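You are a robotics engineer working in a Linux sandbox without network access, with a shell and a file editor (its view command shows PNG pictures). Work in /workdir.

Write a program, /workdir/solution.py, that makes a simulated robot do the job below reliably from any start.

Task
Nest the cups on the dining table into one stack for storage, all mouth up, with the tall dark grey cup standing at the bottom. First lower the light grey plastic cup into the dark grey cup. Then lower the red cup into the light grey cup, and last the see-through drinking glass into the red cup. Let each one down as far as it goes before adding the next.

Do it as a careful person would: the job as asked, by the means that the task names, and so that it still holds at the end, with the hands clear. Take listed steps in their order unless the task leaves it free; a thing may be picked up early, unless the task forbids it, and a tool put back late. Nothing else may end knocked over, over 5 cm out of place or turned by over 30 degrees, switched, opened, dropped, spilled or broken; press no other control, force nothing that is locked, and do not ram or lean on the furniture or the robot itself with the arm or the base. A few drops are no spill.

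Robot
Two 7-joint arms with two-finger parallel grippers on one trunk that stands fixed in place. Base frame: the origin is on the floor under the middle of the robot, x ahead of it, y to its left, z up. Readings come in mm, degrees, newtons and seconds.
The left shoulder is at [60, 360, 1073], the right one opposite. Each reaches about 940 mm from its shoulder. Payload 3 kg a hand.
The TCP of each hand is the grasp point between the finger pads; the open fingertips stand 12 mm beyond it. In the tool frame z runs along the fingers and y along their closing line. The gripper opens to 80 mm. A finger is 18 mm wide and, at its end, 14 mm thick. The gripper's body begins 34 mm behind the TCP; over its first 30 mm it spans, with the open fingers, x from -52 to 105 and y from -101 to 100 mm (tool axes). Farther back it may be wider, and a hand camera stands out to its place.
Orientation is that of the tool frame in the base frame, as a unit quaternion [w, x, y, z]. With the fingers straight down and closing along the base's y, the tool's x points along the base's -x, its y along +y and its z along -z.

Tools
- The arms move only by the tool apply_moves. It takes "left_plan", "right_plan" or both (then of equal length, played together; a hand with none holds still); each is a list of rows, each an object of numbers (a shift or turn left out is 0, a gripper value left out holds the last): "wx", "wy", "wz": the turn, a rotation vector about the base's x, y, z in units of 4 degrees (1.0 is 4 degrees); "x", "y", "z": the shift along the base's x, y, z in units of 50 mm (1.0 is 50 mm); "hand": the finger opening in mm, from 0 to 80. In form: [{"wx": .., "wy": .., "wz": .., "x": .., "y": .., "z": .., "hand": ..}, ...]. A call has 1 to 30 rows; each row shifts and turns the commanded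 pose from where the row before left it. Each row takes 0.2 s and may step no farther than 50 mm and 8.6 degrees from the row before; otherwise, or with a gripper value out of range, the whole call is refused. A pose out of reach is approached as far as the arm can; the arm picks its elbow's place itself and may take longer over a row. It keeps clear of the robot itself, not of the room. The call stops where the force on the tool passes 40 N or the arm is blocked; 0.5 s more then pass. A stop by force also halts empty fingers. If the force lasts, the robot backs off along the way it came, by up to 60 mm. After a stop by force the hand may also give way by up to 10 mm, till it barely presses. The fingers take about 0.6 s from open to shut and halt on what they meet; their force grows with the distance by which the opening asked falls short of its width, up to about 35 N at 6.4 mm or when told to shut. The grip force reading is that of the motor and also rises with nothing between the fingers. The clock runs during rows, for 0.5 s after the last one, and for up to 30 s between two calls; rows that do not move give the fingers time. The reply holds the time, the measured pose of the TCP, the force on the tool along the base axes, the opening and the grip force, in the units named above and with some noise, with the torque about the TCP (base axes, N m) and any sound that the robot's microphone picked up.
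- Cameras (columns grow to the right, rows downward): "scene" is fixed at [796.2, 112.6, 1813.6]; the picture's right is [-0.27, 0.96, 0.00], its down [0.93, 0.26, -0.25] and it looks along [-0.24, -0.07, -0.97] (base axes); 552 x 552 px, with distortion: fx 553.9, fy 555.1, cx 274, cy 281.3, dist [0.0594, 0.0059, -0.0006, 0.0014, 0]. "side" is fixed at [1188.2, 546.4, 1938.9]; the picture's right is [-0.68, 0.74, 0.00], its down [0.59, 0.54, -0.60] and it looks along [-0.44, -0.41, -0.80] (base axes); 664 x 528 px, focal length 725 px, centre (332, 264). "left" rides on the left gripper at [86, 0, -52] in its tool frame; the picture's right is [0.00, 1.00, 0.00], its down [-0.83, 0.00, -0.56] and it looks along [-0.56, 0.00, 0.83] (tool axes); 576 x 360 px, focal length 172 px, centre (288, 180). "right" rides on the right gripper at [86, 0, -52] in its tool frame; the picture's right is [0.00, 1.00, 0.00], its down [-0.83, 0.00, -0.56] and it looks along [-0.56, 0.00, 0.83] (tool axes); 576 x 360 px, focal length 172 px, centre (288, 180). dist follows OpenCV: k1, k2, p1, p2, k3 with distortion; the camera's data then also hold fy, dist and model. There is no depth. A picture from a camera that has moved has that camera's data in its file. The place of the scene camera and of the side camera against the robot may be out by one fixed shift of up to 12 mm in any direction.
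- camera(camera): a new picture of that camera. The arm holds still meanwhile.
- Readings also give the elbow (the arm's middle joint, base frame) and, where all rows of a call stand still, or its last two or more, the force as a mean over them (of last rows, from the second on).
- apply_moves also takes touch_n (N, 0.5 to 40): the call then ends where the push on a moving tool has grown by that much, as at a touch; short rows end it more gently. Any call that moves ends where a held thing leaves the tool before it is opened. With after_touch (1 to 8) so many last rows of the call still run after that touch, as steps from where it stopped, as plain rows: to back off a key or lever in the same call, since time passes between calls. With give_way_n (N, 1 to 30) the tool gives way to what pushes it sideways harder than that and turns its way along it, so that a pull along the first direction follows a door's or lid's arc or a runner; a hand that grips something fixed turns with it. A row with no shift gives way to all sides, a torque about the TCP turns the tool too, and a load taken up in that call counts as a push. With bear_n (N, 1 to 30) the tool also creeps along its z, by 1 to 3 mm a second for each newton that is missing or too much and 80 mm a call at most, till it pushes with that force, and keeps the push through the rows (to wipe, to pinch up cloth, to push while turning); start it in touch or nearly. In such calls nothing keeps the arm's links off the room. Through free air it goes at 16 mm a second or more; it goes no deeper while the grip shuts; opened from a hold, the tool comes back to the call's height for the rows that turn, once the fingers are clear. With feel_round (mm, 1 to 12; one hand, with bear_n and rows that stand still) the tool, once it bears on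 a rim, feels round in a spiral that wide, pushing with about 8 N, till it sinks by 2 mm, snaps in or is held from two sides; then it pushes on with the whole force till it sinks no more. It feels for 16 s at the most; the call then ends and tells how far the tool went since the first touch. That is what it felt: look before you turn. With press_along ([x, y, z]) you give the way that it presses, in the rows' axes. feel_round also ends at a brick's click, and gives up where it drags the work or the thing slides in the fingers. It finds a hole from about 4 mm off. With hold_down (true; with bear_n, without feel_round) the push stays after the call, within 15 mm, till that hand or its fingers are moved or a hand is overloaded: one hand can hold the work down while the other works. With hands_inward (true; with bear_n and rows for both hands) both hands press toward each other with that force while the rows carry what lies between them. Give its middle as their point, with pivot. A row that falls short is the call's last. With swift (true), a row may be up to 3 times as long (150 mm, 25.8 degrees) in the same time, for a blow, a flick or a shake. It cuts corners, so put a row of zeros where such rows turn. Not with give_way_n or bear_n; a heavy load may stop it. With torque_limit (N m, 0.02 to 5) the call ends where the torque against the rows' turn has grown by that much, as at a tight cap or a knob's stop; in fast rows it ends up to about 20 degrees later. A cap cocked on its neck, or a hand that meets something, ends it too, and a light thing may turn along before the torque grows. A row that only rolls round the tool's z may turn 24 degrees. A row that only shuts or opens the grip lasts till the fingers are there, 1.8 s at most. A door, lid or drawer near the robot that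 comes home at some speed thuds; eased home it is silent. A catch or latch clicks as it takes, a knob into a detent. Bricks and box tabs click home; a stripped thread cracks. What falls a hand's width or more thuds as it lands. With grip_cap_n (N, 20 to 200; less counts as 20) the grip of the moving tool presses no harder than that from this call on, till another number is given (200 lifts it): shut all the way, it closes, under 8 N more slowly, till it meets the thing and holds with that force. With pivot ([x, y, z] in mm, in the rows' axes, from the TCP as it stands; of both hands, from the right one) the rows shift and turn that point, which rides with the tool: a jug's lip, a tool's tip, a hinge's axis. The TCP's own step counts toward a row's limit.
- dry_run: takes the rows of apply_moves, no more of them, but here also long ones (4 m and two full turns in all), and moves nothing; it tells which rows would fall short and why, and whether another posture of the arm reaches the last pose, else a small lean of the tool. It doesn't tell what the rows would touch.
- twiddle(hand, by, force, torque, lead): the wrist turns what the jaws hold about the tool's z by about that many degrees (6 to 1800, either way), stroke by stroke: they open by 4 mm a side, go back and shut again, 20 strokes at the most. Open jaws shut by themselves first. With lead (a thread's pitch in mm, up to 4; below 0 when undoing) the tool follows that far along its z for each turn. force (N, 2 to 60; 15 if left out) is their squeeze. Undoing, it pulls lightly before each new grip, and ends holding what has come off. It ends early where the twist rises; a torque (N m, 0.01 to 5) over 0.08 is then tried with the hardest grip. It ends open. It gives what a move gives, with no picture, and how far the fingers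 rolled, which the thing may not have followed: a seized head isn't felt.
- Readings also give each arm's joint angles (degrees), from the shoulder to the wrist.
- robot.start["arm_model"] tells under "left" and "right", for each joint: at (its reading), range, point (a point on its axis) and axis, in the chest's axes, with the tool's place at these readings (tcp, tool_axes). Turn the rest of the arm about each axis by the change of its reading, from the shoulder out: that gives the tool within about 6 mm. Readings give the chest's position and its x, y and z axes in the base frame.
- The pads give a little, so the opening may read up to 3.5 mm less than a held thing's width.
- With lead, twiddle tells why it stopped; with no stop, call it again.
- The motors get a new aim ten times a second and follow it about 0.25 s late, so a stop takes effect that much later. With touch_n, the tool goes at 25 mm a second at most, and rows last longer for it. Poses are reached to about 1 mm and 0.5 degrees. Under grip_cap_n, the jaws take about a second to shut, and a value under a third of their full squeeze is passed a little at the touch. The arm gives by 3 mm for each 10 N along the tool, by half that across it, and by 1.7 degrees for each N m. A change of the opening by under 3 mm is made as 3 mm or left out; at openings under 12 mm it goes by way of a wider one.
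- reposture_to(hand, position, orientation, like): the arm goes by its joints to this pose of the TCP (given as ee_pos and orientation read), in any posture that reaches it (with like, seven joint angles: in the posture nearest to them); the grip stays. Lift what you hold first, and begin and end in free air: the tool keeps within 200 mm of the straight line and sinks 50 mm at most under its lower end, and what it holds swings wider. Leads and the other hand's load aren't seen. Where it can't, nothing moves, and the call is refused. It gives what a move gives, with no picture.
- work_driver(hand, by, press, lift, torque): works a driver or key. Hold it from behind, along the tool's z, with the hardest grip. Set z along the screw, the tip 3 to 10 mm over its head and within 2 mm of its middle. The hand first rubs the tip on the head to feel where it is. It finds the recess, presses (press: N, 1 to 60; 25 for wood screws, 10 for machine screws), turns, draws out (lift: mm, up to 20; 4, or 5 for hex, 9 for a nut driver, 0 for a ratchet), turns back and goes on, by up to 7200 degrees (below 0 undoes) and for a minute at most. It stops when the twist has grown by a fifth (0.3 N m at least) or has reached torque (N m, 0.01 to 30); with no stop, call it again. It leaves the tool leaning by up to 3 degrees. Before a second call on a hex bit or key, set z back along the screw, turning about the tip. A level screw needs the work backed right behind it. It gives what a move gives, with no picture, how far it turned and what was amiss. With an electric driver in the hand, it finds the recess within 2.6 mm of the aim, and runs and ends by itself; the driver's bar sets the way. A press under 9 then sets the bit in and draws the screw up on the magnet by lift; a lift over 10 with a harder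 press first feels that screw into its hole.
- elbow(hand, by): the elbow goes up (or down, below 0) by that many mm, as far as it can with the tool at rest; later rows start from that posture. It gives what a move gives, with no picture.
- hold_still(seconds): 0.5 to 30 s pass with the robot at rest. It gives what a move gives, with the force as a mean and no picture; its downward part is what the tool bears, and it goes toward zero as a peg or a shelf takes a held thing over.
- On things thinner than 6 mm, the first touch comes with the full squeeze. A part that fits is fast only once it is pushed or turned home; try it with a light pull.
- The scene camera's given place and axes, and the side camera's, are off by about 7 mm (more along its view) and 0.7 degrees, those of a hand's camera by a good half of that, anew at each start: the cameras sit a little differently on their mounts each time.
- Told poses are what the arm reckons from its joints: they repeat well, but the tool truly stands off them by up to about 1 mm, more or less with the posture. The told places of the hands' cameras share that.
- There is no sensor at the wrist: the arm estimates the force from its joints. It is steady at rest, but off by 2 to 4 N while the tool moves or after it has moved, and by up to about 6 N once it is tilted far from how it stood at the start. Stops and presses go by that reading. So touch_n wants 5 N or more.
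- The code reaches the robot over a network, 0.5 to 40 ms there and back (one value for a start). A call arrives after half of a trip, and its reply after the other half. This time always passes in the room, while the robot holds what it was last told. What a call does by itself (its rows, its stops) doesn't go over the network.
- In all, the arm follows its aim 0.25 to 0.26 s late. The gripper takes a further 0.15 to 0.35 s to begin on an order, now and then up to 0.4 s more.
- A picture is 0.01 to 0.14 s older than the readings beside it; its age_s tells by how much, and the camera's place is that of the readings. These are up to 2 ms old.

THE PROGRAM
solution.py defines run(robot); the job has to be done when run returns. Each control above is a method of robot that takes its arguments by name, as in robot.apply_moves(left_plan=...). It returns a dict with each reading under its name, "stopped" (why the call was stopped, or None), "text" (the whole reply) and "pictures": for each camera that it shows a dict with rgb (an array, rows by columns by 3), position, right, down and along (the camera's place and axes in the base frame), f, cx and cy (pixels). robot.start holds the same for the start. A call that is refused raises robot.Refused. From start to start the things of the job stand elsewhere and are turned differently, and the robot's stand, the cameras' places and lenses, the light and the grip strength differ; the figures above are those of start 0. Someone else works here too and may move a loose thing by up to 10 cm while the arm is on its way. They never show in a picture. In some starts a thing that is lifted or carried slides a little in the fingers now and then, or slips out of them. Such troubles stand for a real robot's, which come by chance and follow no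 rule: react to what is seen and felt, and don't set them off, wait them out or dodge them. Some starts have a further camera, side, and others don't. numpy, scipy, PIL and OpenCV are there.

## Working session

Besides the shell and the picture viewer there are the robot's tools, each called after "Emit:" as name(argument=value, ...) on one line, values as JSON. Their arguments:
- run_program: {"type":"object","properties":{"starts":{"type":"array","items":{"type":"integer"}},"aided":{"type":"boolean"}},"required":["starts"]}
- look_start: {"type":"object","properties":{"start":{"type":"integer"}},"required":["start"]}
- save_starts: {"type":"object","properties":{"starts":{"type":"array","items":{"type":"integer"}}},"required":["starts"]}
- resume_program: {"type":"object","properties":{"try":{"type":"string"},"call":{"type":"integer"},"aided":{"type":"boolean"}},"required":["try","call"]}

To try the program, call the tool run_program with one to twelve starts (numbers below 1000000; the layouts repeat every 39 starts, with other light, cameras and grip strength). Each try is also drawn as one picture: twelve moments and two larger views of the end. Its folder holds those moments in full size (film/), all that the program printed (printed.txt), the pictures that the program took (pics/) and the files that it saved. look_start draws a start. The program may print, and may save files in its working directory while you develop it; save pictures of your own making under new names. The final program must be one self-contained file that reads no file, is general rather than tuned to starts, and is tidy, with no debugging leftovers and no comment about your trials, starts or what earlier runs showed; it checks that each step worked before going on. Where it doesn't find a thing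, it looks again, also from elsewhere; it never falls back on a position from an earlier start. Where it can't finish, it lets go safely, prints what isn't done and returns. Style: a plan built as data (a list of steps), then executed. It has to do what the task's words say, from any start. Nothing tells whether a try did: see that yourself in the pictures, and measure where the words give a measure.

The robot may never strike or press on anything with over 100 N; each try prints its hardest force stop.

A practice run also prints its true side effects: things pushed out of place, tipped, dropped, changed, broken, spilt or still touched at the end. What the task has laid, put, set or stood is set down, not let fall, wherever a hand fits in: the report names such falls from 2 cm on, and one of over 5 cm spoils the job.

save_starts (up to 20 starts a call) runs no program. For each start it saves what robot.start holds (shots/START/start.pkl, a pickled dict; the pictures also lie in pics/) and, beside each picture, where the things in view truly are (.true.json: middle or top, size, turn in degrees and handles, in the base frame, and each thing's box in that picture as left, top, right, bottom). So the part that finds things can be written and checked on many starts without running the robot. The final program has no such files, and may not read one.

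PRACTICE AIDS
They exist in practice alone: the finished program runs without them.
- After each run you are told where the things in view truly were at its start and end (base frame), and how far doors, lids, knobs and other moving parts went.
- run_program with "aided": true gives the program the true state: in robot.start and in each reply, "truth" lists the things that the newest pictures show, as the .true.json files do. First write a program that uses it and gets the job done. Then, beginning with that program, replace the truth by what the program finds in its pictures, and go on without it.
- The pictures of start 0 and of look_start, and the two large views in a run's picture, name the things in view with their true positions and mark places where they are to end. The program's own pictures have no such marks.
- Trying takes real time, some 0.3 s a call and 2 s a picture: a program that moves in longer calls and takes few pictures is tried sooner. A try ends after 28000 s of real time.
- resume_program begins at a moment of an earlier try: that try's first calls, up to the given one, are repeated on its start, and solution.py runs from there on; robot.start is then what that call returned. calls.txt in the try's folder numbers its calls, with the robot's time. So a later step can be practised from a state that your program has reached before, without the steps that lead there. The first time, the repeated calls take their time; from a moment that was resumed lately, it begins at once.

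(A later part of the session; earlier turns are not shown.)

```bash
cd /workdir && ls && cat build.sh && wc -l part1.py part2.py && cat part1.py
```

```text
aided1.py
an1.py
an2.py
build.sh
data005.pkl
dev.py
devlog.py
devtip.py
ds.py
final.py
fing.py
held.py
lg.sh
mont.py
part1.py
part1_v1.py
part2.py
part2_v1.py
per.py
per_old.py
pics
prof.py
runs
sh.py
shots
solution.py
start0
summ.py
t1.py
t10.py
t11.py
t12.py
t13.py
t2.py
t3.py
t4.py
t5.py
t6.py
t7.py
t8.py
t9.py
v
vis.py
#!/bin/sh
cat part1.py part2.py > final.py
case "$1" in
final) cp final.py solution.py;;
tip) cat final.py devlog.py devtip.py > solution.py;;
*) cat final.py devlog.py > solution.py;;
esac
  335 part1.py
  659 part2.py
  994 total
"""Nests the light grey cup, the red cup and the glass, in that order, in the dark grey cup.

Cups are found by matching the outline of a hollow cone against the edges in the pictures.
Lengths are in mm, angles in degrees, forces in N, all in the robot's base frame.
"""
from contextlib import suppress
from dataclasses import dataclass
from functools import cached_property
from itertools import chain, combinations, product
from operator import itemgetter

import cv2
import numpy as np
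from scipy.spatial.transform import Rotation

UP = np.array([0.0, 0.0, 1.0])
TABLE_TOP = 760.0
WORK_AREA = np.array([(280, -900), (1080, 900)])
NEARBY = np.array([(-140, -140), (140, 140)])


# ---------------------------------------------------------------- the cups and the plan

@dataclass(frozen=True)
class Cup:
    name: str
    height: float
    mouth: float            # outer radius at the rim
    slope: float            # how much the wall narrows for each mm of depth
    foot: float             # radius of the bottom
    wall: float
    colour: tuple           # L of its bright parts, mean a, mean b
    colour_spread: tuple
    clear: bool = False

    def radius(self, depth):
        return self.mouth - self.slope * depth


DARK = Cup("dark grey cup", 128, 41.8, 0.069, 33, 2.7, (34, 0, 3), (8, 3, 5))
LIGHT = Cup("light grey cup", 108, 41.8, 0.081, 33, 2.7, (58, 0.5, 4.5), (10, 3, 5))
RED = Cup("red cup", 90, 41.8, 0.1, 33, 2.7, (38, 34, 22), (12, 9, 9))
GLASS = Cup("drinking glass", 105, 35.0, 0.013, 27, 3.3, (70, -1.5, 11), (10, 4, 6), clear=True)


@dataclass(frozen=True)
class Step:
    cup: Cup
    into: Cup
    proud: float            # how far its rim stands over the rim below once it is all the way down


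PLAN = [Step(LIGHT, DARK, 52), Step(RED, LIGHT, 42), Step(GLASS, RED, 49)]
ATTEMPTS = 6


class Setback(Exception):
    """A step did not go as expected."""


# ---------------------------------------------------------------- geometry

def unit(v):
    return v / (np.linalg.norm(v, axis=-1, keepdims=True) + 1e-9)


def turn(axis, degrees):
    return Rotation.from_euler(axis, degrees, degrees=True)


def swing_between(a, b):
    """The shortest turn that takes direction a to direction b."""
    return Rotation.align_vectors(b, a)[0]


def flat_distance(a, b):
    return np.linalg.norm((a - b)[..., :2], axis=-1)


@dataclass(frozen=True)
class Place:
    """Where a cup is: the middle of its rim, and the direction from its foot to its mouth."""
    rim: np.ndarray
    axis: np.ndarray

    @property
    def tilt(self):
        return np.degrees(np.arccos(np.clip(self.axis[2], -1, 1)))

    @property
    def upright(self):
        return self.tilt < 25

    def below(self, depth):
        return self.rim - depth * self.axis

    def shifted(self, by):
        return Place(self.rim + by, self.axis)


def standing(cup, spot):
    return Place(np.r_[spot[:2], TABLE_TOP + cup.height], UP)


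def lying(cup, spot=(0, 0)):
    """The cup on its side over a spot of the table, with its mouth to every side."""
    axes = [turn("z", heading).apply(unit(np.array([1, 0, cup.slope]))) for heading in range(0, 360, 15)]
    return [Place(np.r_[spot[:2] + axis[:2] * cup.height / 2, TABLE_TOP + cup.mouth], axis) for axis in axes]


def is_nested(cup, place):
    return place.upright and place.rim[2] > TABLE_TOP + cup.height + 30


def shown_height(cup, place):
    """How much of a resting cup's height is outside the stack."""
    return next((step.proud for step in PLAN if step.cup == cup and is_nested(cup, place)), cup.height)


def shell(cup, place, depths, count=24, scale=1.0):
    """Rings of points on a cup's wall, at the given depths under its rim."""
    angles = np.linspace(0, 2 * np.pi, count, endpoint=False)
    ring = swing_between(UP, place.axis).apply(np.stack([np.cos(angles), np.sin(angles), 0 * angles], 1))
    return np.concatenate([place.below(d) + ring * cup.radius(d) * scale for d in depths])


def bulk(cup, place):
    """Points on a resting cup and on the stack under it."""
    under = [bulk(step.into, place.shifted(-step.proud * UP))
             for step in PLAN if step.cup == cup and is_nested(cup, place)]
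    return np.concatenate([shell(cup, place, np.linspace(0, cup.height, 8)), *under])


def maximise(score, spread, rounds=8, count=160):
    """Cross-entropy search around zero; score rates a whole array of trials."""
    rng = np.random.default_rng(0)
    best, root = np.zeros(len(spread)), np.diag(spread).astype(float)
    for _ in range(rounds):
        trials = best + rng.normal(size=(count, len(spread))) @ root
        trials[0] = best
        elite = trials[np.argsort(-score(trials))[:count // 10]]
        moves = elite - best
        best = elite[:4].mean(0)
        scatter = 0.8 * moves.T @ moves / len(moves) + 0.1 * root.T @ root
        root = np.linalg.cholesky(scatter + 1e-9 * np.eye(len(spread))).T
    return best


# ---------------------------------------------------------------- seeing

CAMERA_PLACE = np.array([86.0, 0.0, -52.0])
CAMERA_AXES = np.array([[0, 1, 0], [-0.827, 0, -0.5622], [-0.5622, 0, 0.827]])
PAD_EDGES = np.array([((9, 8.8, 9.7), (9, 8.9, -4.5)),
                      ((9, 8.9, -4.5), (-9, 11.2, -2.3)),
                      ((9, 0, 9.7), (9, 8.8, 9.7))])
FAINT, FOUND, SURE = 0.3, 0.42, 0.57        # shares of a cup's outline that show as edges
APART = 38                                  # sightings with their rims nearer than this are one cup


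def sample(image, pixels):
    return cv2.remap(image, pixels.astype(np.float32), None, cv2.INTER_LINEAR)


def camera_mount(shot, opening):
    """A hand camera's true place and axes in the tool frame, from where the finger pads show."""
    ends = PAD_EDGES + (0, opening / 2, 0)
    ends = np.concatenate([ends, ends[:, ::-1] * (1, -1, 1)])
    points = ends[:, 0] + np.linspace(0.15, 0.85, 10)[:, None, None] * (ends[:, 1] - ends[:, 0])
    points = (points - CAMERA_PLACE) @ CAMERA_AXES.T
    grey = np.log(cv2.cvtColor(shot["rgb"], cv2.COLOR_RGB2GRAY) + np.float32(20))
    centre = complex(shot["cx"] - 0.5, shot["cy"] - 0.5)

    def contrast(image, errors):
        q = points - errors[:, None, None, :3]
        roll = np.exp(1j * np.radians(errors[:, 3, None, None]))
        pixels = (q[..., 0] + 1j * q[..., 1]) / q[..., 2] * roll * shot["f"] + centre
        across = (pixels[:, -1:] - pixels[:, :1]) * -1j
        across *= 0.6 / abs(across)
        bright, dark = (sample(image, np.stack([p.real, p.imag], -1).reshape(len(p), -1, 2))
                        for p in (pixels + across, pixels - across))
        return np.tanh((bright - dark) / 0.4).mean(1) - 0.02 * errors[:, 3] ** 2

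    error = np.zeros(4)
    for blur, spread in ((3.5, (3, 3, 5, 0.01)), (0.8, (1, 1, 1.5, 0.3))):
        image = cv2.GaussianBlur(grey, (0, 0), blur)
        error = error + maximise(lambda trials: contrast(image, error + trials), spread)
    return CAMERA_PLACE + error[:3] @ CAMERA_AXES, turn("z", error[3]).as_matrix() @ CAMERA_AXES


def outline(cup, rims, axes, eye, shown, count):
    """The lines that a cup shows to the eye, for many places at once: points, steps along them, weights."""
    rims, axes = rims[:, None], axes[:, None]
    sight = eye - rims
    above = (sight * axes).sum(-1, keepdims=True)
    reach = np.linalg.norm(sight - above * axes, axis=-1, keepdims=True) + 1e-9
    front = (sight - above * axes) / reach
    side = np.cross(axes, front)
    graze = np.arccos(np.clip((cup.mouth + cup.slope * above) / reach, -1, 1))
    flank = np.clip(1.5 * graze - 0.4, 0, 1)
    inside = np.clip(4 * (abs(above) if cup.clear else above) / reach, 0, 1)
    around = ((np.arange(count) + 0.5) / count * 2 * np.pi - np.pi)[None, :, None]
    facing = abs(around) < graze
    lines = []

    def ring(radius, depth, weight):
        out = np.cos(around) * front + np.sin(around) * side
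        lines.append((rims + radius * out - depth * axes, np.cross(axes, out) * radius * 2 * np.pi / count, weight))

    def flanks(inset):
        length = 0.7 * shown if cup.clear else 0.9 * shown
        depths = np.linspace(0.05 * shown, length, count // 3)[None, :, None]
        for angle in (graze, -graze):
            out = np.cos(angle) * front + np.sin(angle) * side
            lines.append((rims + (cup.radius(depths) - inset) * out - depths * axes,
                          (axes + cup.slope * out) * length / depths.size, flank))

    ring(cup.mouth, 0, np.maximum(facing, inside))
    ring(cup.mouth - cup.wall, 0, inside)
    flanks(0)
    if cup.clear:
        flanks(cup.wall)
    if shown == cup.height:
        ring(cup.foot, cup.height, flank * (facing != (above < -cup.height)))
    return [np.concatenate([np.broadcast_to(line[i], line[0].shape) for line in lines], 1) for i in range(3)]


class Picture:
    """One camera's picture, with what it takes to rate a cup's outline and colour in it."""

    def __init__(self, shot, eye=None, axes=None):
        self.shot = shot
        self.exact = eye is not None
        self.eye = eye if self.exact else np.array(shot["position"], float)
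        self.axes = axes if self.exact else np.array([shot["right"], shot["down"], shot["along"]], float)
        self.lab = cv2.cvtColor(shot["rgb"].astype(np.float32) / 255, cv2.COLOR_RGB2Lab)
        self.open = np.ones(self.lab.shape[:2], np.float32)
        smooth = cv2.GaussianBlur(self.lab, (0, 0), 0.6)
        gx, gy = (cv2.Sobel(smooth, cv2.CV_32F, *order, scale=1 / 8) for order in ((1, 0), (0, 1)))
        power = (gx * gx + gy * gy).sum(2)
        edges = np.dstack([(gy * gy - gx * gx).sum(2), -2 * (gx * gy).sum(2)])
        self.edges = {0: edges / (0.5 * power + cv2.GaussianBlur(power, (0, 0), 2.0) + 2.0)[..., None]}

    def project(self, points):
        q = (points - self.eye) @ self.axes.T
        x, y = (q[..., i] / np.maximum(q[..., 2], 1.0) for i in (0, 1))
        if "dist" in self.shot:
            k1, k2, p1, p2, k3 = self.shot["dist"]
            r2 = np.minimum(x * x + y * y, 1.0)
            bulge = 1 + r2 * (k1 + r2 * (k2 + r2 * k3))
            x, y = (x * bulge + 2 * p1 * x * y + p2 * (r2 + 2 * x * x),
                    y * bulge + 2 * p2 * x * y + p1 * (r2 + 2 * y * y))
        fx, fy = self.shot["f"], self.shot.get("fy", self.shot["f"])
        return np.stack([self.shot["cx"] - 0.5 + fx * x, self.shot["cy"] - 0.5 + fy * y], -1)

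    def cover(self, points):
        """Leaves out the part of the picture that a convex body hides."""
        hull = cv2.convexHull(np.clip(self.project(points), -3000, 3000).round().astype(np.int32))
        cv2.fillConvexPoly(self.open, hull, 0)

    def edge_match(self, cup, rims, axes, shown, blur=0.0, count=48):
        """For each place, the share of the visible outline that runs along an edge; blur is in mm."""
        blur = round(2 * blur * self.shot["f"] / np.linalg.norm(rims - self.eye, axis=1).mean()) / 2
        if blur not in self.edges:
            self.edges[blur] = cv2.GaussianBlur(self.edges[0], (0, 0), blur)
        points, steps, weights = outline(cup, rims, axes, self.eye, shown, count)
        pixels = self.project(points)
        steps = self.project(points + 0.1 * steps) - pixels
        weights = weights[..., 0] * np.linalg.norm(steps, axis=-1) ** 0.5
        visible = weights * sample(self.open, pixels)
        u, v = np.moveaxis(unit(steps), -1, 0)
        edges = sample(self.edges[blur], pixels)
        match = edges[..., 0] * (u * u - v * v) + edges[..., 1] * 2 * u * v
        return (match * visible).sum(1) / (np.maximum(visible.sum(1), 0.5 * weights.sum(1)) + 1e-9)

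    def colour_miss(self, cup, place, shifts, shown):
        """For each shift of a place, how far the colour there is from the cup's: about 0.1 is usual."""
        pixels = self.project(shell(cup, place, np.array([0, 0.35, 0.7]) * shown, 7, 0.7) + shifts[:, None])
        visible = sample(self.open, pixels)[..., None] + 1e-6
        lab = sample(self.lab, pixels)
        mean = (lab * visible).sum(1) / visible.sum(1)
        spread = np.sqrt(((lab - mean[:, None]) ** 2 * visible).sum(1) / visible.sum(1))
        miss = (mean + spread * (1.2, 0, 0) - cup.colour) / cup.colour_spread
        takes_on_colour = cup.clear and shown < cup.height
        return (0.005 if takes_on_colour else 0.025) * (miss ** 2).sum(1) + (visible.mean((1, 2)) < 0.25)

    def fit(self, cup, place, shown, shift, lean=0.0):
        """The best matching place within about that shift and lean of the given one, and its match."""
        spread = np.r_[shift, np.broadcast_to(lean, 3)] + 1e-3
        found = np.zeros(6)

        def places(changes):
            axes = Rotation.from_rotvec(changes[:, 3:], degrees=True).apply(place.axis)
            return place.rim + changes[:, :3], axes

        def rate(changes, blur):
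            return self.edge_match(cup, *places(changes), shown, blur) - 0.002 * ((changes / spread) ** 2).sum(1)

        for blur, width in ((2.5, 1.0), (0.0, 0.4)):
            found = found + maximise(lambda trials: rate(found + trials, blur), spread * width)
        rims, axes = places(found[None])
        return Place(rims[0], axes[0]), self.edge_match(cup, rims, axes, shown)[0]

    def blandness(self, points):
        """From 0 where a cup-sized patch stands out from its surroundings to 1 where it does not."""
        scale = self.shot["f"] / np.median(np.linalg.norm(points - self.eye, axis=1))
        patch, around = (cv2.blur(self.lab, (int(size * scale) + 1,) * 2) for size in (40, 160))
        contrast = np.linalg.norm((patch - around) * (0.3, 1, 1), axis=2)
        return np.exp(-sample(contrast, self.project(points[:, None]))[:, 0] / 4)

    def rate(self, cup, place, shift):
        """A score for the cup being within about that shift of a resting place, and the best place there."""
        shown = shown_height(cup, place)
        place, match = self.fit(cup, place, shown, (shift, shift, 0), (0, 0, 6))
        return match - self.colour_miss(cup, place, np.zeros((1, 3)), shown)[0], place

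    def search(self, cup, postures, area, keep=3):
        """The few best places, with scores, for a cup that has one of these postures somewhere in the area."""
        (x0, y0), (x1, y1) = area
        shown = shown_height(cup, postures[0])
        shifts = np.mgrid[x0:x1:7, y0:y1:7, 0:1].reshape(3, -1).T
        bland = 0.2 * self.blandness(postures[0].below(shown / 2) + shifts)
        rims, axes, scores = [], [], []
        for posture in postures:
            miss = self.colour_miss(cup, posture, shifts, shown) + bland
            likely = np.argsort(miss)[:3000 if len(postures) == 1 else 600]
            rims.append(posture.rim + shifts[likely])
            axes.append(np.tile(posture.axis, (len(likely), 1)))
            scores.append(self.edge_match(cup, rims[-1], axes[-1], shown, 3.0, 24) - 0.5 * miss[likely])
        rims, axes, scores = (np.concatenate(v) for v in (rims, axes, scores))
        sightings = []
        for _ in range(keep):
            best = np.argmax(scores)
            scores[(flat_distance(rims, rims[best]) < 20) & (axes @ axes[best] > 0.8)] = -9
            sightings.append(self.rate(cup, Place(rims[best], axes[best]), 4))
        return sightings
```

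```bash
cd /workdir && sed -n 1,420p part2.py
```

```text
def sight(pictures, cup, postures):
    """Searches each picture for a cup and checks each find in all of them: (support, cup, place)."""
    sightings = []
    for picture in pictures:
        for score, place in picture.search(cup, postures, WORK_AREA):
            if score > FOUND:
                views = {other: other.rate(cup, place, 10) for other in pictures}
                votes = {other: max(0, score - FAINT) for other, (score, _) in views.items()}
                clearest = max(pictures, key=lambda other: votes[other] * (1 + other.exact))
                sightings.append((sum(votes.values()), cup, views[clearest][1]))
    return sightings


def best_supported(sightings, least):
    """Picks a place for each cup, the best supported first, and no place twice."""
    found = {}
    for support, cup, place in sorted(sightings, key=itemgetter(0), reverse=True):
        taken = any(np.linalg.norm(place.rim - other.rim) < APART for other in found.values())
        if support > least and cup not in found and not taken:
            found[cup] = place
    return found


# ---------------------------------------------------------------- moving

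DOWN = Rotation.from_quat([0, 1, 0, 0])         # the tool with its fingers down, closing along y
PAD_MIDDLE, PAD_END = np.array([(0, 0, 3.0), (0, 0, 7.0)])
LONGEST_STRETCH = 714                           # from the shoulder to the wrist
TOUCH = 6
# Places for the left hand to look from, as x, y, z and yaw; the first one is out of the way.
LOOKOUTS = [(420, 530, 1180, -20), (600, 230, 1150, 0), (420, 200, 1170, -10), (650, 480, 1130, -40)]


@dataclass(frozen=True)
class Pose:
    """A tool pose. The angles are yaw, roll and pitch from DOWN; the yaw counts whole turns of the wrist."""
    at: np.ndarray
    angles: np.ndarray

    @classmethod
    def of(cls, at, rotation, near_yaw):
        angles = (rotation * DOWN.inv()).as_euler("ZXY", degrees=True)
        angles[0] = near_yaw + (angles[0] - near_yaw + 180) % 360 - 180
        return cls(at, angles)

    @cached_property
    def rotation(self):
        return turn("ZXY", self.angles) * DOWN

    def shifted(self, by):
        return Pose(self.at + by, self.angles)

    def raised_to(self, z):
        return self.shifted(max(0, z - self.at[2]) * UP)

    def aside(self):
        """The pose from which the camera sees past a held cup to what is under it at this pose."""
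        yaw, _, pitch = self.angles
        return self.shifted(turn("z", yaw).apply([60 + pitch, 0, 0]))

    def to_base(self, held):
        return Place(self.at + self.rotation.apply(held.rim), self.rotation.apply(held.axis))

    def to_tool(self, place):
        back = self.rotation.inv()
        return Place(back.apply(place.rim - self.at), back.apply(place.axis))

    def aimed(self, held, place):
        """The nearest pose at which a cup that is held so in the tool frame is at the place."""
        rotation = swing_between(self.rotation.apply(held.axis), place.axis) * self.rotation
        return Pose.of(place.rim - rotation.apply(held.rim), rotation, self.angles[0])

    def spun(self, place, degrees):
        """The pose swung round the axis of a cup at that place."""
        spin = Rotation.from_rotvec(place.axis * degrees, degrees=True)
        return Pose.of(place.rim + spin.apply(self.at - place.rim), spin * self.rotation, self.angles[0])


def first(options):
    return next(filter(None, options), None)


def effort(start, end):
    return abs(end.angles[0] - start.angles[0]) / 200 + flat_distance(start.at, end.at) / 200


@dataclass(frozen=True)
class Grip:
    """A hold on a cup: a pinch on the wall at one side (1 or -1), or right across the cup (0).

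    The pitch is the fingers' angle to the cup's axis. Under 90 they hold it at the rim, over 90 near the foot.
    """
    cup: Cup
    side: int
    pitch: float

    @property
    def at_rim(self):
        return abs(self.pitch) < 90

    @property
    def opening(self):
        return 32 if self.side else 80

    @property
    def squeeze(self):
        return 200 if self.side or self.cup.clear else 20

    @property
    def bite(self):
        """How far under the rim the pads sit, with the cup just clear of the fingers' roots and the palm."""
        sin, cos = np.sin(np.radians(abs(self.pitch))), np.cos(np.radians(self.pitch))
        if self.at_rim:
            return min(22 * cos - 6 * sin, (33 - self.cup.mouth * sin) / cos)
        return self.cup.height - min(35, (self.cup.foot * sin - 37) / cos)

    @property
    def sighted(self):
        """Whether the hand's camera then sees enough of the cup, and of what is under it, to nest it."""
        return self.at_rim and (self.pitch <= 10 if self.cup.clear else -10 <= self.pitch <= 30)

    @property
    def cost(self):
        """A steep hand bites less deep, and a camera that leans down sees the rim edge-on."""
        return (self.pitch / (18 if self.pitch < 0 else 11)) ** 2

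    @cached_property
    def held(self):
        """The cup's place in the tool frame."""
        pads = np.array([0, self.side * (self.cup.radius(self.bite) - self.cup.wall / 2), -self.bite])
        pose = Pose(pads, np.array([0, -self.side * np.degrees(np.arctan(self.cup.slope)), -self.pitch]))
        return pose.to_tool(Place(np.zeros(3), UP)).shifted(PAD_MIDDLE if self.at_rim else PAD_END)

    def fits(self, opening):
        return 1.2 < opening < 11 if self.side else abs(opening - 2 * self.cup.radius(self.bite)) < 8

    def withdrawn(self, pose, place, gap):
        """A pose that holds the cup at a place, drawn back till the fingertips are that gap from it."""
        way = place.axis if place.upright else -pose.rotation.apply(UP)
        return pose.shifted(way * (gap + (self.bite + 13 if self.at_rim else 48)))


def grips(cup):
    sides = (0,) if 2 * cup.mouth < 75 else (1, -1)
    at_rim = [Grip(cup, side, pitch) for side in sides for pitch in (-52, -45, -38, -30, -20, -10, 0, 10, 20, 30, 42)]
    at_foot = [Grip(cup, 0, pitch) for pitch in (-135, -115, -95, 95, 115)]
    return [grip for grip in at_rim + at_foot if grip.bite > 5]


def finger_boxes(opening):
    """Pads and fingers as (low corner, high corner) in the tool frame."""
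    half = opening / 2
    boxes = np.array([((-10, half, -8), (10, half + 15, 12)), ((-11, half, -34), (11, half + 27, -8))])
    return np.concatenate([boxes, np.sort(boxes * (1, -1, 1), axis=1)])


BODY_BOXES = np.array([((-35, -102, -110), (35, 102, -34)),
                       ((-55, -55, -290), (55, 55, -50)),
                       ((35, -30, -110), (108, 30, -34))])


def corners(boxes):
    return np.array([list(product(*box.T)) for box in boxes])


def rows_through(poses, pace):
    """Rows for apply_moves that lead through the poses, in steps of pace mm and a fifth as many degrees."""
    rows = []
    for start, end in zip(poses, poses[1:]):
        shift, spin = end.at - start.at, end.angles - start.angles
        count = int(max(np.linalg.norm(shift), 5 * abs(spin).sum()) / pace) + 1
        turns = turn("ZXY", start.angles + np.linspace(0, 1, count + 1)[:, None] * spin)
        for step in (turns[1:] * turns[:-1].inv()).as_rotvec(degrees=True):
            rows.append(dict(zip(("x", "y", "z", "wx", "wy", "wz"), np.r_[shift / count / 50, step / 4].tolist())))
    return rows


class Arm:
    """One arm with its hand and camera. grip and held tell how it holds a cup, and are None otherwise."""

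    def __init__(self, robot, side):
        self.robot, self.side = robot, side
        self.mirror = 1 if side == "left" else -1
        self.shoulder = np.array(robot.start["chest position"]) + (60, 360 * self.mirror, 0)
        self.readings = robot.start
        self.mount = camera_mount(robot.start["pictures"][side], self.read("opening"))
        self.grip = self.held = None

    def read(self, name):
        return self.readings[f"{self.side}_{name}"]

    def middle_yaw(self, point):
        """The yaw at which the last joint is in the middle of its range."""
        x, y, _ = point - self.shoulder
        return np.degrees(np.arctan2(y, x)) - 45 * self.mirror

    @property
    def pose(self):
        at = np.array(self.read("ee_pos"))
        return Pose.of(at, Rotation.from_quat(np.roll(self.read("orientation"), -1)), self.middle_yaw(at))

    @property
    def load(self):
        """The held cup's place."""
        return self.pose.to_base(self.held)

    def lookout(self, index):
        x, y, z, yaw = LOOKOUTS[index]
        return Pose(np.array([x, y * self.mirror, z], float), np.array([yaw * self.mirror, 0.0, 0.0]))

    def wrist(self, pose):
        along = pose.rotation.apply(UP)
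        flange = pose.at - 207 * along
        back = self.shoulder - flange
        return flange + 88 * unit(back - (back @ along) * along)

    def strain(self, pose):
        """How awkward a pose is for this arm; infinite where it is out of reach."""
        stretch = np.linalg.norm(self.wrist(pose) - self.shoulder)
        twist = abs(pose.angles[0] - self.middle_yaw(pose.at))
        if not 260 < stretch < LONGEST_STRETCH or twist > 147:
            return np.inf
        return (max(0, stretch - 665) ** 2 + max(0, 330 - stretch) ** 2) / 500 + twist / 150

    def clearance(self, pose, opening, obstacles):
        """The least gap from the hand and the forearm to the table and to the given points."""
        boxes = np.concatenate([finger_boxes(opening), BODY_BOXES])
        local = pose.rotation.inv().apply(obstacles - pose.at)[:, None]
        hand = np.linalg.norm(local - np.clip(local, boxes[:, 0], boxes[:, 1]), axis=2).min()
        lowest = pose.at[2] + pose.rotation.apply(corners(boxes).reshape(-1, 3))[:, 2].min()
        wrist = self.wrist(pose)
        forearm = wrist + np.linspace(-0.1, 0.4, 6)[:, None] * (self.shoulder - wrist)
        arm = min(np.linalg.norm(obstacles[:, None] - forearm, axis=2).min(), wrist[2] - TABLE_TOP) - 70
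        return min(hand, lowest - TABLE_TOP + 3, arm)

    def above(self, pose, height):
        """The pose raised to the height, and drawn in if it would be out of reach there."""
        raised = pose.raised_to(height)
        out = self.wrist(raised) - self.shoulder
        spare = np.sqrt((LONGEST_STRETCH - 5) ** 2 - out[2] ** 2) - np.hypot(*out[:2])
        return raised.shifted(unit(out * (1, 1, 0)) * min(0, spare))

    def route(self, start, goal, height):
        """Up to the height, across and down. A large turn is made nearer to the shoulder."""
        rise, over = self.above(start, height), self.above(goal, height)
        if flat_distance(start.at, goal.at) < 20 and abs(goal.angles - start.angles).max() < 10:
            return [goal]
        if abs(goal.angles - start.angles).max() < 30:
            return [rise, over, goal]
        out = [(pose.at - self.shoulder) * (1, 1, 0) for pose in (rise, over)]
        pulls = [unit(v) * min(0, 620 - np.linalg.norm(v)) for v in out]
        return [rise, rise.shifted(pulls[0]), over.shifted(pulls[1]), over, goal]

    def reaches(self, poses):
        rows = rows_through([self.pose, *poses], 250)
        return "fall short" not in self.robot.dry_run(**{f"{self.side}_plan": rows[:30]})["text"]

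    def play(self, rows, **options):
        """Runs the rows and tells whether a touch ended them."""
        for first in range(0, len(rows), 30):
            self.readings = self.robot.apply_moves(**{f"{self.side}_plan": rows[first:first + 30]}, **options)
            stopped = self.readings["stopped"]
            if self.grip and not self.grip.fits(self.read("opening")):
                cup, self.grip, self.held = self.grip.cup, None, None
                raise Setback(f"the {cup.name} is no longer between the fingers")
            if stopped and "as much as was asked" in stopped:
                return True
            if stopped:
                raise Setback(stopped)
        return False

    def move(self, *poses, pace=40):
        """A move through free air that has to arrive."""
        self.play(rows_through([self.pose, *poses], pace))
        if np.linalg.norm(self.pose.at - poses[-1].at) > 2:
            self.play(rows_through([self.pose, poses[-1]], 10))
        if np.linalg.norm(self.pose.at - poses[-1].at) > 6:
            raise Setback(f"the {self.side} arm fell short of its aim")

    def feel(self, goal, pace):
        """A guarded move; tells whether something was touched on the way."""
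        return self.play(rows_through([self.pose, goal], pace), touch_n=TOUCH)

    def set_fingers(self, opening, squeeze=200):
        self.grip = self.held = None
        if abs(self.read("opening") - opening) > 3:
            self.play([{"hand": opening}], grip_cap_n=squeeze)

    def picture(self):
        pose, shot = self.pose, self.robot.camera(camera=self.side)["pictures"][self.side]
        picture = Picture(shot, pose.at + pose.rotation.apply(self.mount[0]), pose.rotation.apply(self.mount[1]))
        for box in corners(finger_boxes(self.read("opening"))):
            picture.cover(pose.at + pose.rotation.apply(box))
        return picture

    def look(self, shown=None):
        """Takes a picture; a held cup is measured anew in it and, unless it is clear, then left out of it."""
        picture = self.picture()
        if self.grip:
            cup, last = self.grip.cup, self.load
            fits = [picture.fit(cup, last.shifted(-slide * UP), shown or cup.height, (2.5, 2.5, 4), 2.5)
                    for slide in (0, 9, 18, 27, -9)]
            place, match = max(fits, key=lambda fit: fit[1] - 0.001 * np.linalg.norm(fit[0].rim - last.rim))
            if match > FOUND:
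                self.held = self.pose.to_tool(place)
            if not cup.clear:
                picture.cover(shell(cup, self.load, (0, cup.height), scale=1.03))
        return picture


# ---------------------------------------------------------------- the job

class Job:
    def __init__(self, robot):
        self.robot = robot
        self.arms = [Arm(robot, "left"), Arm(robot, "right")]
        self.places = {}            # where the stack's top cup and the cups on the table were last seen
        self.spots = []             # where a cup has been on the table, so that there is room for one
        self.shunned = []           # spots that are too far away or have something on them
        self.surveys = 0

    @property
    def carrier(self):
        return next((arm for arm in self.arms if arm.grip), None)

    # ---- knowing where things are

    def survey(self, steps):
        """Finds the cups that these steps need, looking from one lookout after another."""
        step, sightings = steps[0], []
        base = TABLE_TOP + step.into.height if step is PLAN[0] else self.places[step.into].rim[2]
        heights = {s.cup: [TABLE_TOP + s.cup.height] for s in steps} | {step.into: [base]}
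        heights[step.cup].append(base + step.proud)
        if self.carrier:
            del heights[self.carrier.grip.cup]
        for _ in LOOKOUTS:
            pictures = self.pictures_from_next_lookout()
            for cup in heights:
                for height in heights[cup]:
                    sightings += sight(pictures, cup, [Place(height * UP, UP)])
            plain = best_supported(sightings, 0.7)
            for picture, cup in product(pictures, plain):
                picture.cover(bulk(cup, plain[cup]))
            for cup in heights.keys() - plain.keys():
                if heights[cup][0] == TABLE_TOP + cup.height:
                    sightings += sight(pictures, cup, lying(cup))
            found = best_supported(sightings, 0.4)
            if step.cup in found and is_nested(step.cup, found[step.cup]):
                found[step.into] = found[step.cup].shifted(-step.proud * UP)
            if found.keys() == heights.keys():
                break
        self.places.update(found)
        self.spots += [place.below(cup.height / 2) for cup, place in found.items() if not is_nested(cup, place)]
        for cup in {step.cup, step.into} & heights.keys() - found.keys():
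            raise Setback(f"the {cup.name} is nowhere to be seen")

    def pictures_from_next_lookout(self):
        if self.surveys:
            self.park(*self.arms)
            for arm in self.arms:
                with suppress(Setback):
                    self.travel(arm, arm.lookout(0 if arm.grip else self.surveys % len(LOOKOUTS)))
        self.surveys += 1
        fixed = sorted(self.robot.start["pictures"].keys() - {"left", "right"})
        return ([arm.look() for arm in self.arms]
                + [Picture(self.robot.camera(camera=name)["pictures"][name]) for name in fixed])

    def follow(self, cup, picture, least=FOUND):
        """Finds a cup again near where it was; tells how far from there it is, or None if it does not show."""
        last = self.places[cup]
        height = last.rim[2] if is_nested(cup, last) else TABLE_TOP + cup.height
        postures = [Place(height * UP, UP)] if last.upright else lying(cup)
        others = [place.rim for other, place in self.places.items() if other != cup]
        area = last.below(cup.height / 2)[:2] + NEARBY
        sightings = [(score, place) for score, place in picture.search(cup, postures, area)
                     if all(np.linalg.norm(place.rim - rim) > APART for rim in others)]
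        score, place = max(sightings, key=itemgetter(0), default=(0, None))
        if score < least:
            return None
        if np.linalg.norm(place.rim - picture.eye) < 160:
            place, _ = picture.fit(cup, place, shown_height(cup, place), (2, 2, 3), 1.5)
        self.places[cup] = place
        return np.linalg.norm(place.rim - last.rim)

    def insist(self, cup, picture):
        moved = self.follow(cup, picture)
        if moved is None:
            raise Setback(f"the {cup.name} does not show where it was")
        return moved

    def seat_of(self, step):
        return Place(self.places[step.into].rim + step.proud * UP, UP)

    def obstacles(self, cup):
        """Points on all the cups but this one."""
        return np.concatenate([bulk(other, place) for other, place in self.places.items() if other != cup])

    def travel_height(self, carried=None):
        """The TCP's height at which the hand, and the cup that it carries, pass over everything."""
        tops = [bulk(cup, place)[:, 2].max() for cup, place in self.places.items() if cup != carried]
        return max(tops + [TABLE_TOP + DARK.height]) + (carried.height + 20 if carried else 80)

    # ---- planning

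    def free(self, cup, spots):
        """Those of the spots that have room for a cup, without near repeats."""
        obstacles, free = self.obstacles(cup), []
        for spot in spots:
            if flat_distance(spot, obstacles).min() > 60 and all(flat_distance(spot, p) > 35 for p in free + self.shunned):
                free.append(spot)
        return free

    def rests(self, cup):
        """Lists of places on the table for a cup, best first: upright, or lying ready to be stood up."""
        between = [(a + b) / 2 for a, b in combinations(self.spots, 2) if flat_distance(a, b) > 100]
        choices = [self.free(cup, self.spots[::-1]), self.free(cup, between)]
        hands = [(arm, grip) for arm in self.arms for grip in grips(cup) if grip.pitch == 30]
        for spots in choices:
```

```bash
cd /workdir && sed -n 420,660p part2.py
```

```text
        for spots in choices:
            yield [standing(cup, spot) for spot in spots]
        for spots in choices:
            yield [place for spot in spots for place in lying(cup, spot)[::2]
                   if any(cost < 12 for arm, grip in hands for cost, _ in self.poses_at(place, arm, grip, grip.held))]

    def poses_at(self, place, arm, grip, held):
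        """The poses within reach and clear of other things that hold a cup at a place, each with a cost."""
        obstacles, height, options = self.obstacles(grip.cup), self.travel_height(grip.cup), []
        middle = Pose(place.rim, np.array([arm.middle_yaw(place.rim), 0, 0])).aimed(held, place)
        for degrees in range(-180, 180, 12 if place.upright else 6):
            pose = middle.spun(place, degrees)
            way = [pose, grip.withdrawn(pose, place, 35), arm.above(pose, height)]
            if is_nested(grip.cup, place):
                way += [pose.raised_to(height), pose.raised_to(height).aside()]
            cost = max(map(arm.strain, way))
            if cost < np.inf and (gap := arm.clearance(pose, grip.opening, obstacles)) > 5:
                options.append((cost + max(0, 35 - gap) ** 2 / 120, pose))
        return sorted(options, key=itemgetter(0))

    def choose_grip(self, cup, goals, choices):
        """The arm, grip and pose with which a cup is most easily taken to one of the goals, or None."""
        options = []
        for arm, grip in product(self.arms, choices):
            takes = self.poses_at(self.places[cup], arm, grip, grip.held)[:4]
            puts = [option for goal in goals if takes for option in self.poses_at(goal, arm, grip, grip.held)]
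            for take_cost, take in takes if puts else ():
                cost, put = min(((cost + effort(take, put), put) for cost, put in puts), key=itemgetter(0))
                options.append((cost + take_cost + grip.cost, arm, grip, take, put))
        for _, arm, grip, take, put in sorted(options, key=itemgetter(0))[:25]:
            self.park(*(other for other in self.arms if other is not arm))
            there = arm.route(arm.pose, take, self.travel_height())
            if arm.reaches(there + arm.route(take, put, self.travel_height(cup))):
                return arm, grip, take
        return None

    def choose_put(self, arm, goals):
        """The goal that the held cup most easily gets to, with the pose for that, or None."""
        options = [(cost + effort(arm.pose, put), put, goal)
                   for goal in goals for cost, put in self.poses_at(goal, arm, arm.grip, arm.held)]
        for _, put, goal in sorted(options, key=itemgetter(0))[:15]:
            if arm.reaches(arm.route(arm.pose, put, self.travel_height(arm.grip.cup))):
                return put, goal
        return None

    # ---- acting

    def travel(self, arm, goal, pace=40):
        arm.move(*arm.route(arm.pose, goal, self.travel_height(arm.grip and arm.grip.cup)), pace=pace)

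    def rise(self, arm):
        height = self.travel_height(arm.grip and arm.grip.cup)
        if arm.pose.at[2] < height - 10:
            arm.move(arm.above(arm.pose, height), pace=25)

    def park(self, *arms):
        for arm in sorted(arms, key=lambda arm: arm.pose.at[1] * arm.mirror):
            if np.linalg.norm(arm.pose.at - arm.lookout(0).at) > 20:
                self.travel(arm, arm.lookout(0))

    def approach(self, arm, grip, take):
        """Brings the open fingers to just before the cup in stages, with a look at each.

        Tells whether the cup is still near enough to the place that the pose was chosen for.
        """
        cup = grip.cup
        planned, gaps = self.places[cup], [35, 6]
        arm.set_fingers(grip.opening)
        self.travel(arm, arm.above(grip.withdrawn(take, planned, 35), self.travel_height()))
        picture = arm.look()
        self.insist(cup, picture)
        for other in self.places.keys() - {cup}:
            self.follow(other, picture, SURE)
        for _ in range(9):
            place = self.places[cup]
            if np.linalg.norm(place.rim - planned.rim) > 15:
                break
            if not gaps:
                return True
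            arm.move(grip.withdrawn(take.aimed(grip.held, place), place, gaps[0]), pace=25)
            if self.insist(cup, arm.look()) < 3:
                gaps.pop(0)
        return False

    def take(self, cup, step):
        """Grips a cup so that it can go into the stack or, failing that, to a better place on the table."""
        for _ in range(6):
            sighted = [grip for grip in grips(cup) if grip.sighted and cup == step.cup]
            choice = self.choose_grip(cup, [self.seat_of(step)], sighted)
            if not choice and self.places[cup].upright:
                self.shunned.append(self.places[cup].rim)
            choice = choice or first(self.choose_grip(cup, goals, grips(cup)) for goals in self.rests(cup))
            if not choice:
                raise Setback(f"no arm can get hold of the {cup.name}")
            if self.approach(*choice):
                break
        else:
            raise Setback(f"the {cup.name} does not stay in place")
        (arm, grip, take), place = choice, self.places[cup]
        if arm.feel(take.aimed(grip.held, place), 10):
            arm.move(grip.withdrawn(arm.pose, place, 12), pace=15)
            raise Setback(f"the fingers met something on their way to the {cup.name}")
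        arm.set_fingers(0, grip.squeeze)
        if not grip.fits(arm.read("opening")):
            arm.set_fingers(grip.opening)
            arm.move(grip.withdrawn(arm.pose, place, 12), pace=15)
            raise Setback(f"the fingers did not close on the {cup.name}")
        arm.grip, arm.held = grip, arm.pose.to_tool(place)
        self.spots.append(place.below(cup.height / 2))

    def line_up(self, arm, put, step):
        """Measures the stack from beside it, brings the held cup over it and enters its mouth."""
        def over(gap):
            return put.aimed(arm.held, Place(self.places[step.into].rim + (step.cup.height + gap) * UP, UP))

        for _ in range(8):
            self.travel(arm, over(30).aside(), 30)
            if self.insist(step.into, arm.look()) > 4:
                continue
            arm.move(over(30), over(12), pace=20)
            stack = self.places[step.into]
            place, match = arm.look().fit(step.into, stack, shown_height(step.into, stack), (2, 2, 0))
            if match > FAINT and flat_distance(place.rim, stack.rim) < 5:
                self.places[step.into] = place if match > SURE else stack
                arm.move(over(6), pace=10)
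                if arm.feel(over(-15), 5):
                    raise Setback(f"the {step.cup.name} caught on the rim of the {step.into.name}")
                return
            self.rise(arm)
        raise Setback(f"the {step.into.name} does not stay in place")

    def let_down(self, arm, goal):
        """Lowers the held cup until it is borne, and tells how far above the goal that is."""
        for margin, pace in ((18, 10), (-15, 2)):
            drop = arm.load.rim[2] - goal.rim[2] - margin
            if drop > 4 and arm.feel(arm.pose.shifted(-drop * UP), pace):
                arm.look(shown_height(arm.grip.cup, goal))
                return arm.load.rim[2] - goal.rim[2]
        raise Setback(f"nothing bears the {arm.grip.cup.name}")

    def seat(self, arm, step):
        """Lets the cup down as far as it goes; where it binds early, it is eased up and turned a little."""
        seat = self.seat_of(step)
        inward = np.sign(arm.middle_yaw(seat.rim) - arm.pose.angles[0])
        for twist in (18, 9, -18, None):
            excess = self.let_down(arm, seat)
            if excess > 25:
                raise Setback(f"the {step.cup.name} sticks high in the {step.into.name}")
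            if excess < 5 or twist is None:
                break
            eased = arm.pose.shifted(14 * UP)
            arm.move(eased, pace=5)
            arm.move(eased.spun(seat, twist * inward), pace=20)
        unloaded = arm.read("ft_force")[2]
        for _ in range(8):
            arm.play([{"z": -2 / 50}, {}, {}])
            if arm.read("ft_force")[2] - unloaded > 8:
                break
        arm.play([{"z": 3 / 50}])

    def let_go(self, arm):
        """Opens the fingers, draws them off the cup and looks at how it rests."""
        grip, place = arm.grip, arm.load
        self.places[grip.cup] = place
        arm.set_fingers(grip.opening)
        arm.move(grip.withdrawn(arm.pose, place, 35), pace=15)
        self.insist(grip.cup, arm.look())

    def set_down(self, arm):
        """Puts the held cup on the table, if need be back where it was."""
        cup = arm.grip.cup
        for _ in range(4):
            choice = first(self.choose_put(arm, goals) for goals in chain(self.rests(cup), [[self.places[cup]]]))
            if not choice:
                break
            put, goal = choice
            self.travel(arm, put.aimed(arm.held, goal.shifted(65 * UP)), 25)
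            arm.look()
            arm.move(put.aimed(arm.held, goal.shifted(55 * UP)), pace=10)
            if self.let_down(arm, goal) < 9:
                return self.let_go(arm)
            self.shunned.append(goal.below(cup.height / 2))
        raise Setback(f"there is no room to set the {cup.name} down")

    def advance(self, step):
        """Does the next part of a step, and tells whether the step is then done."""
        arm = self.carrier
        if not arm:
            self.take(step.cup if self.places[step.into].upright else step.into, step)
            return False
        if np.linalg.norm(arm.load.rim - self.seat_of(step).rim) > 30:
            self.rise(arm)
            arm.look()
            firm = (arm.held.rim - PAD_MIDDLE) @ arm.held.axis > -3
            ready = firm and arm.grip.sighted and arm.grip.cup == step.cup and self.places[step.into].upright
            choice = ready and self.choose_put(arm, [self.seat_of(step)])
            if not choice:
                self.set_down(arm)
                return False
            self.line_up(arm, choice[0], step)
        self.seat(arm, step)
        self.let_go(arm)
        place, seat = self.places[step.cup], self.seat_of(step)
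        if flat_distance(place.rim, seat.rim) > 15 or place.rim[2] > seat.rim[2] + 14 or place.tilt > 8:
            raise Setback(f"the {step.cup.name} does not sit down in the {step.into.name}")
        del self.places[step.into]
        return True

    def execute(self, plan):
        """Works through the plan and returns the steps that could not be done."""
        for index, step in enumerate(plan):
            for attempt in range(ATTEMPTS):
                try:
                    if attempt or step.cup not in self.places:
                        self.survey(plan[index:])
                    if any(self.advance(step) for _ in range(10)):
                        print(f"The {step.cup.name} is in the {step.into.name}.")
                        break
                except (Setback, self.robot.Refused) as setback:
                    print(f"Setback: {setback}.")
            else:
                return plan[index:]
        return []

    def clear_away(self):
        """Sets down what is still held and takes both hands out of the way."""
        if self.carrier:
            self.set_down(self.carrier)
        self.park(*self.arms)


def run(robot):
    job = Job(robot)
    undone = job.execute(PLAN)
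    try:
        job.clear_away()
    except (Setback, robot.Refused) as setback:
        print(f"The hands are not clear: {setback}.")
    for step in undone:
        print(f"Not done: the {step.cup.name} is not in the {step.into.name}.")
```

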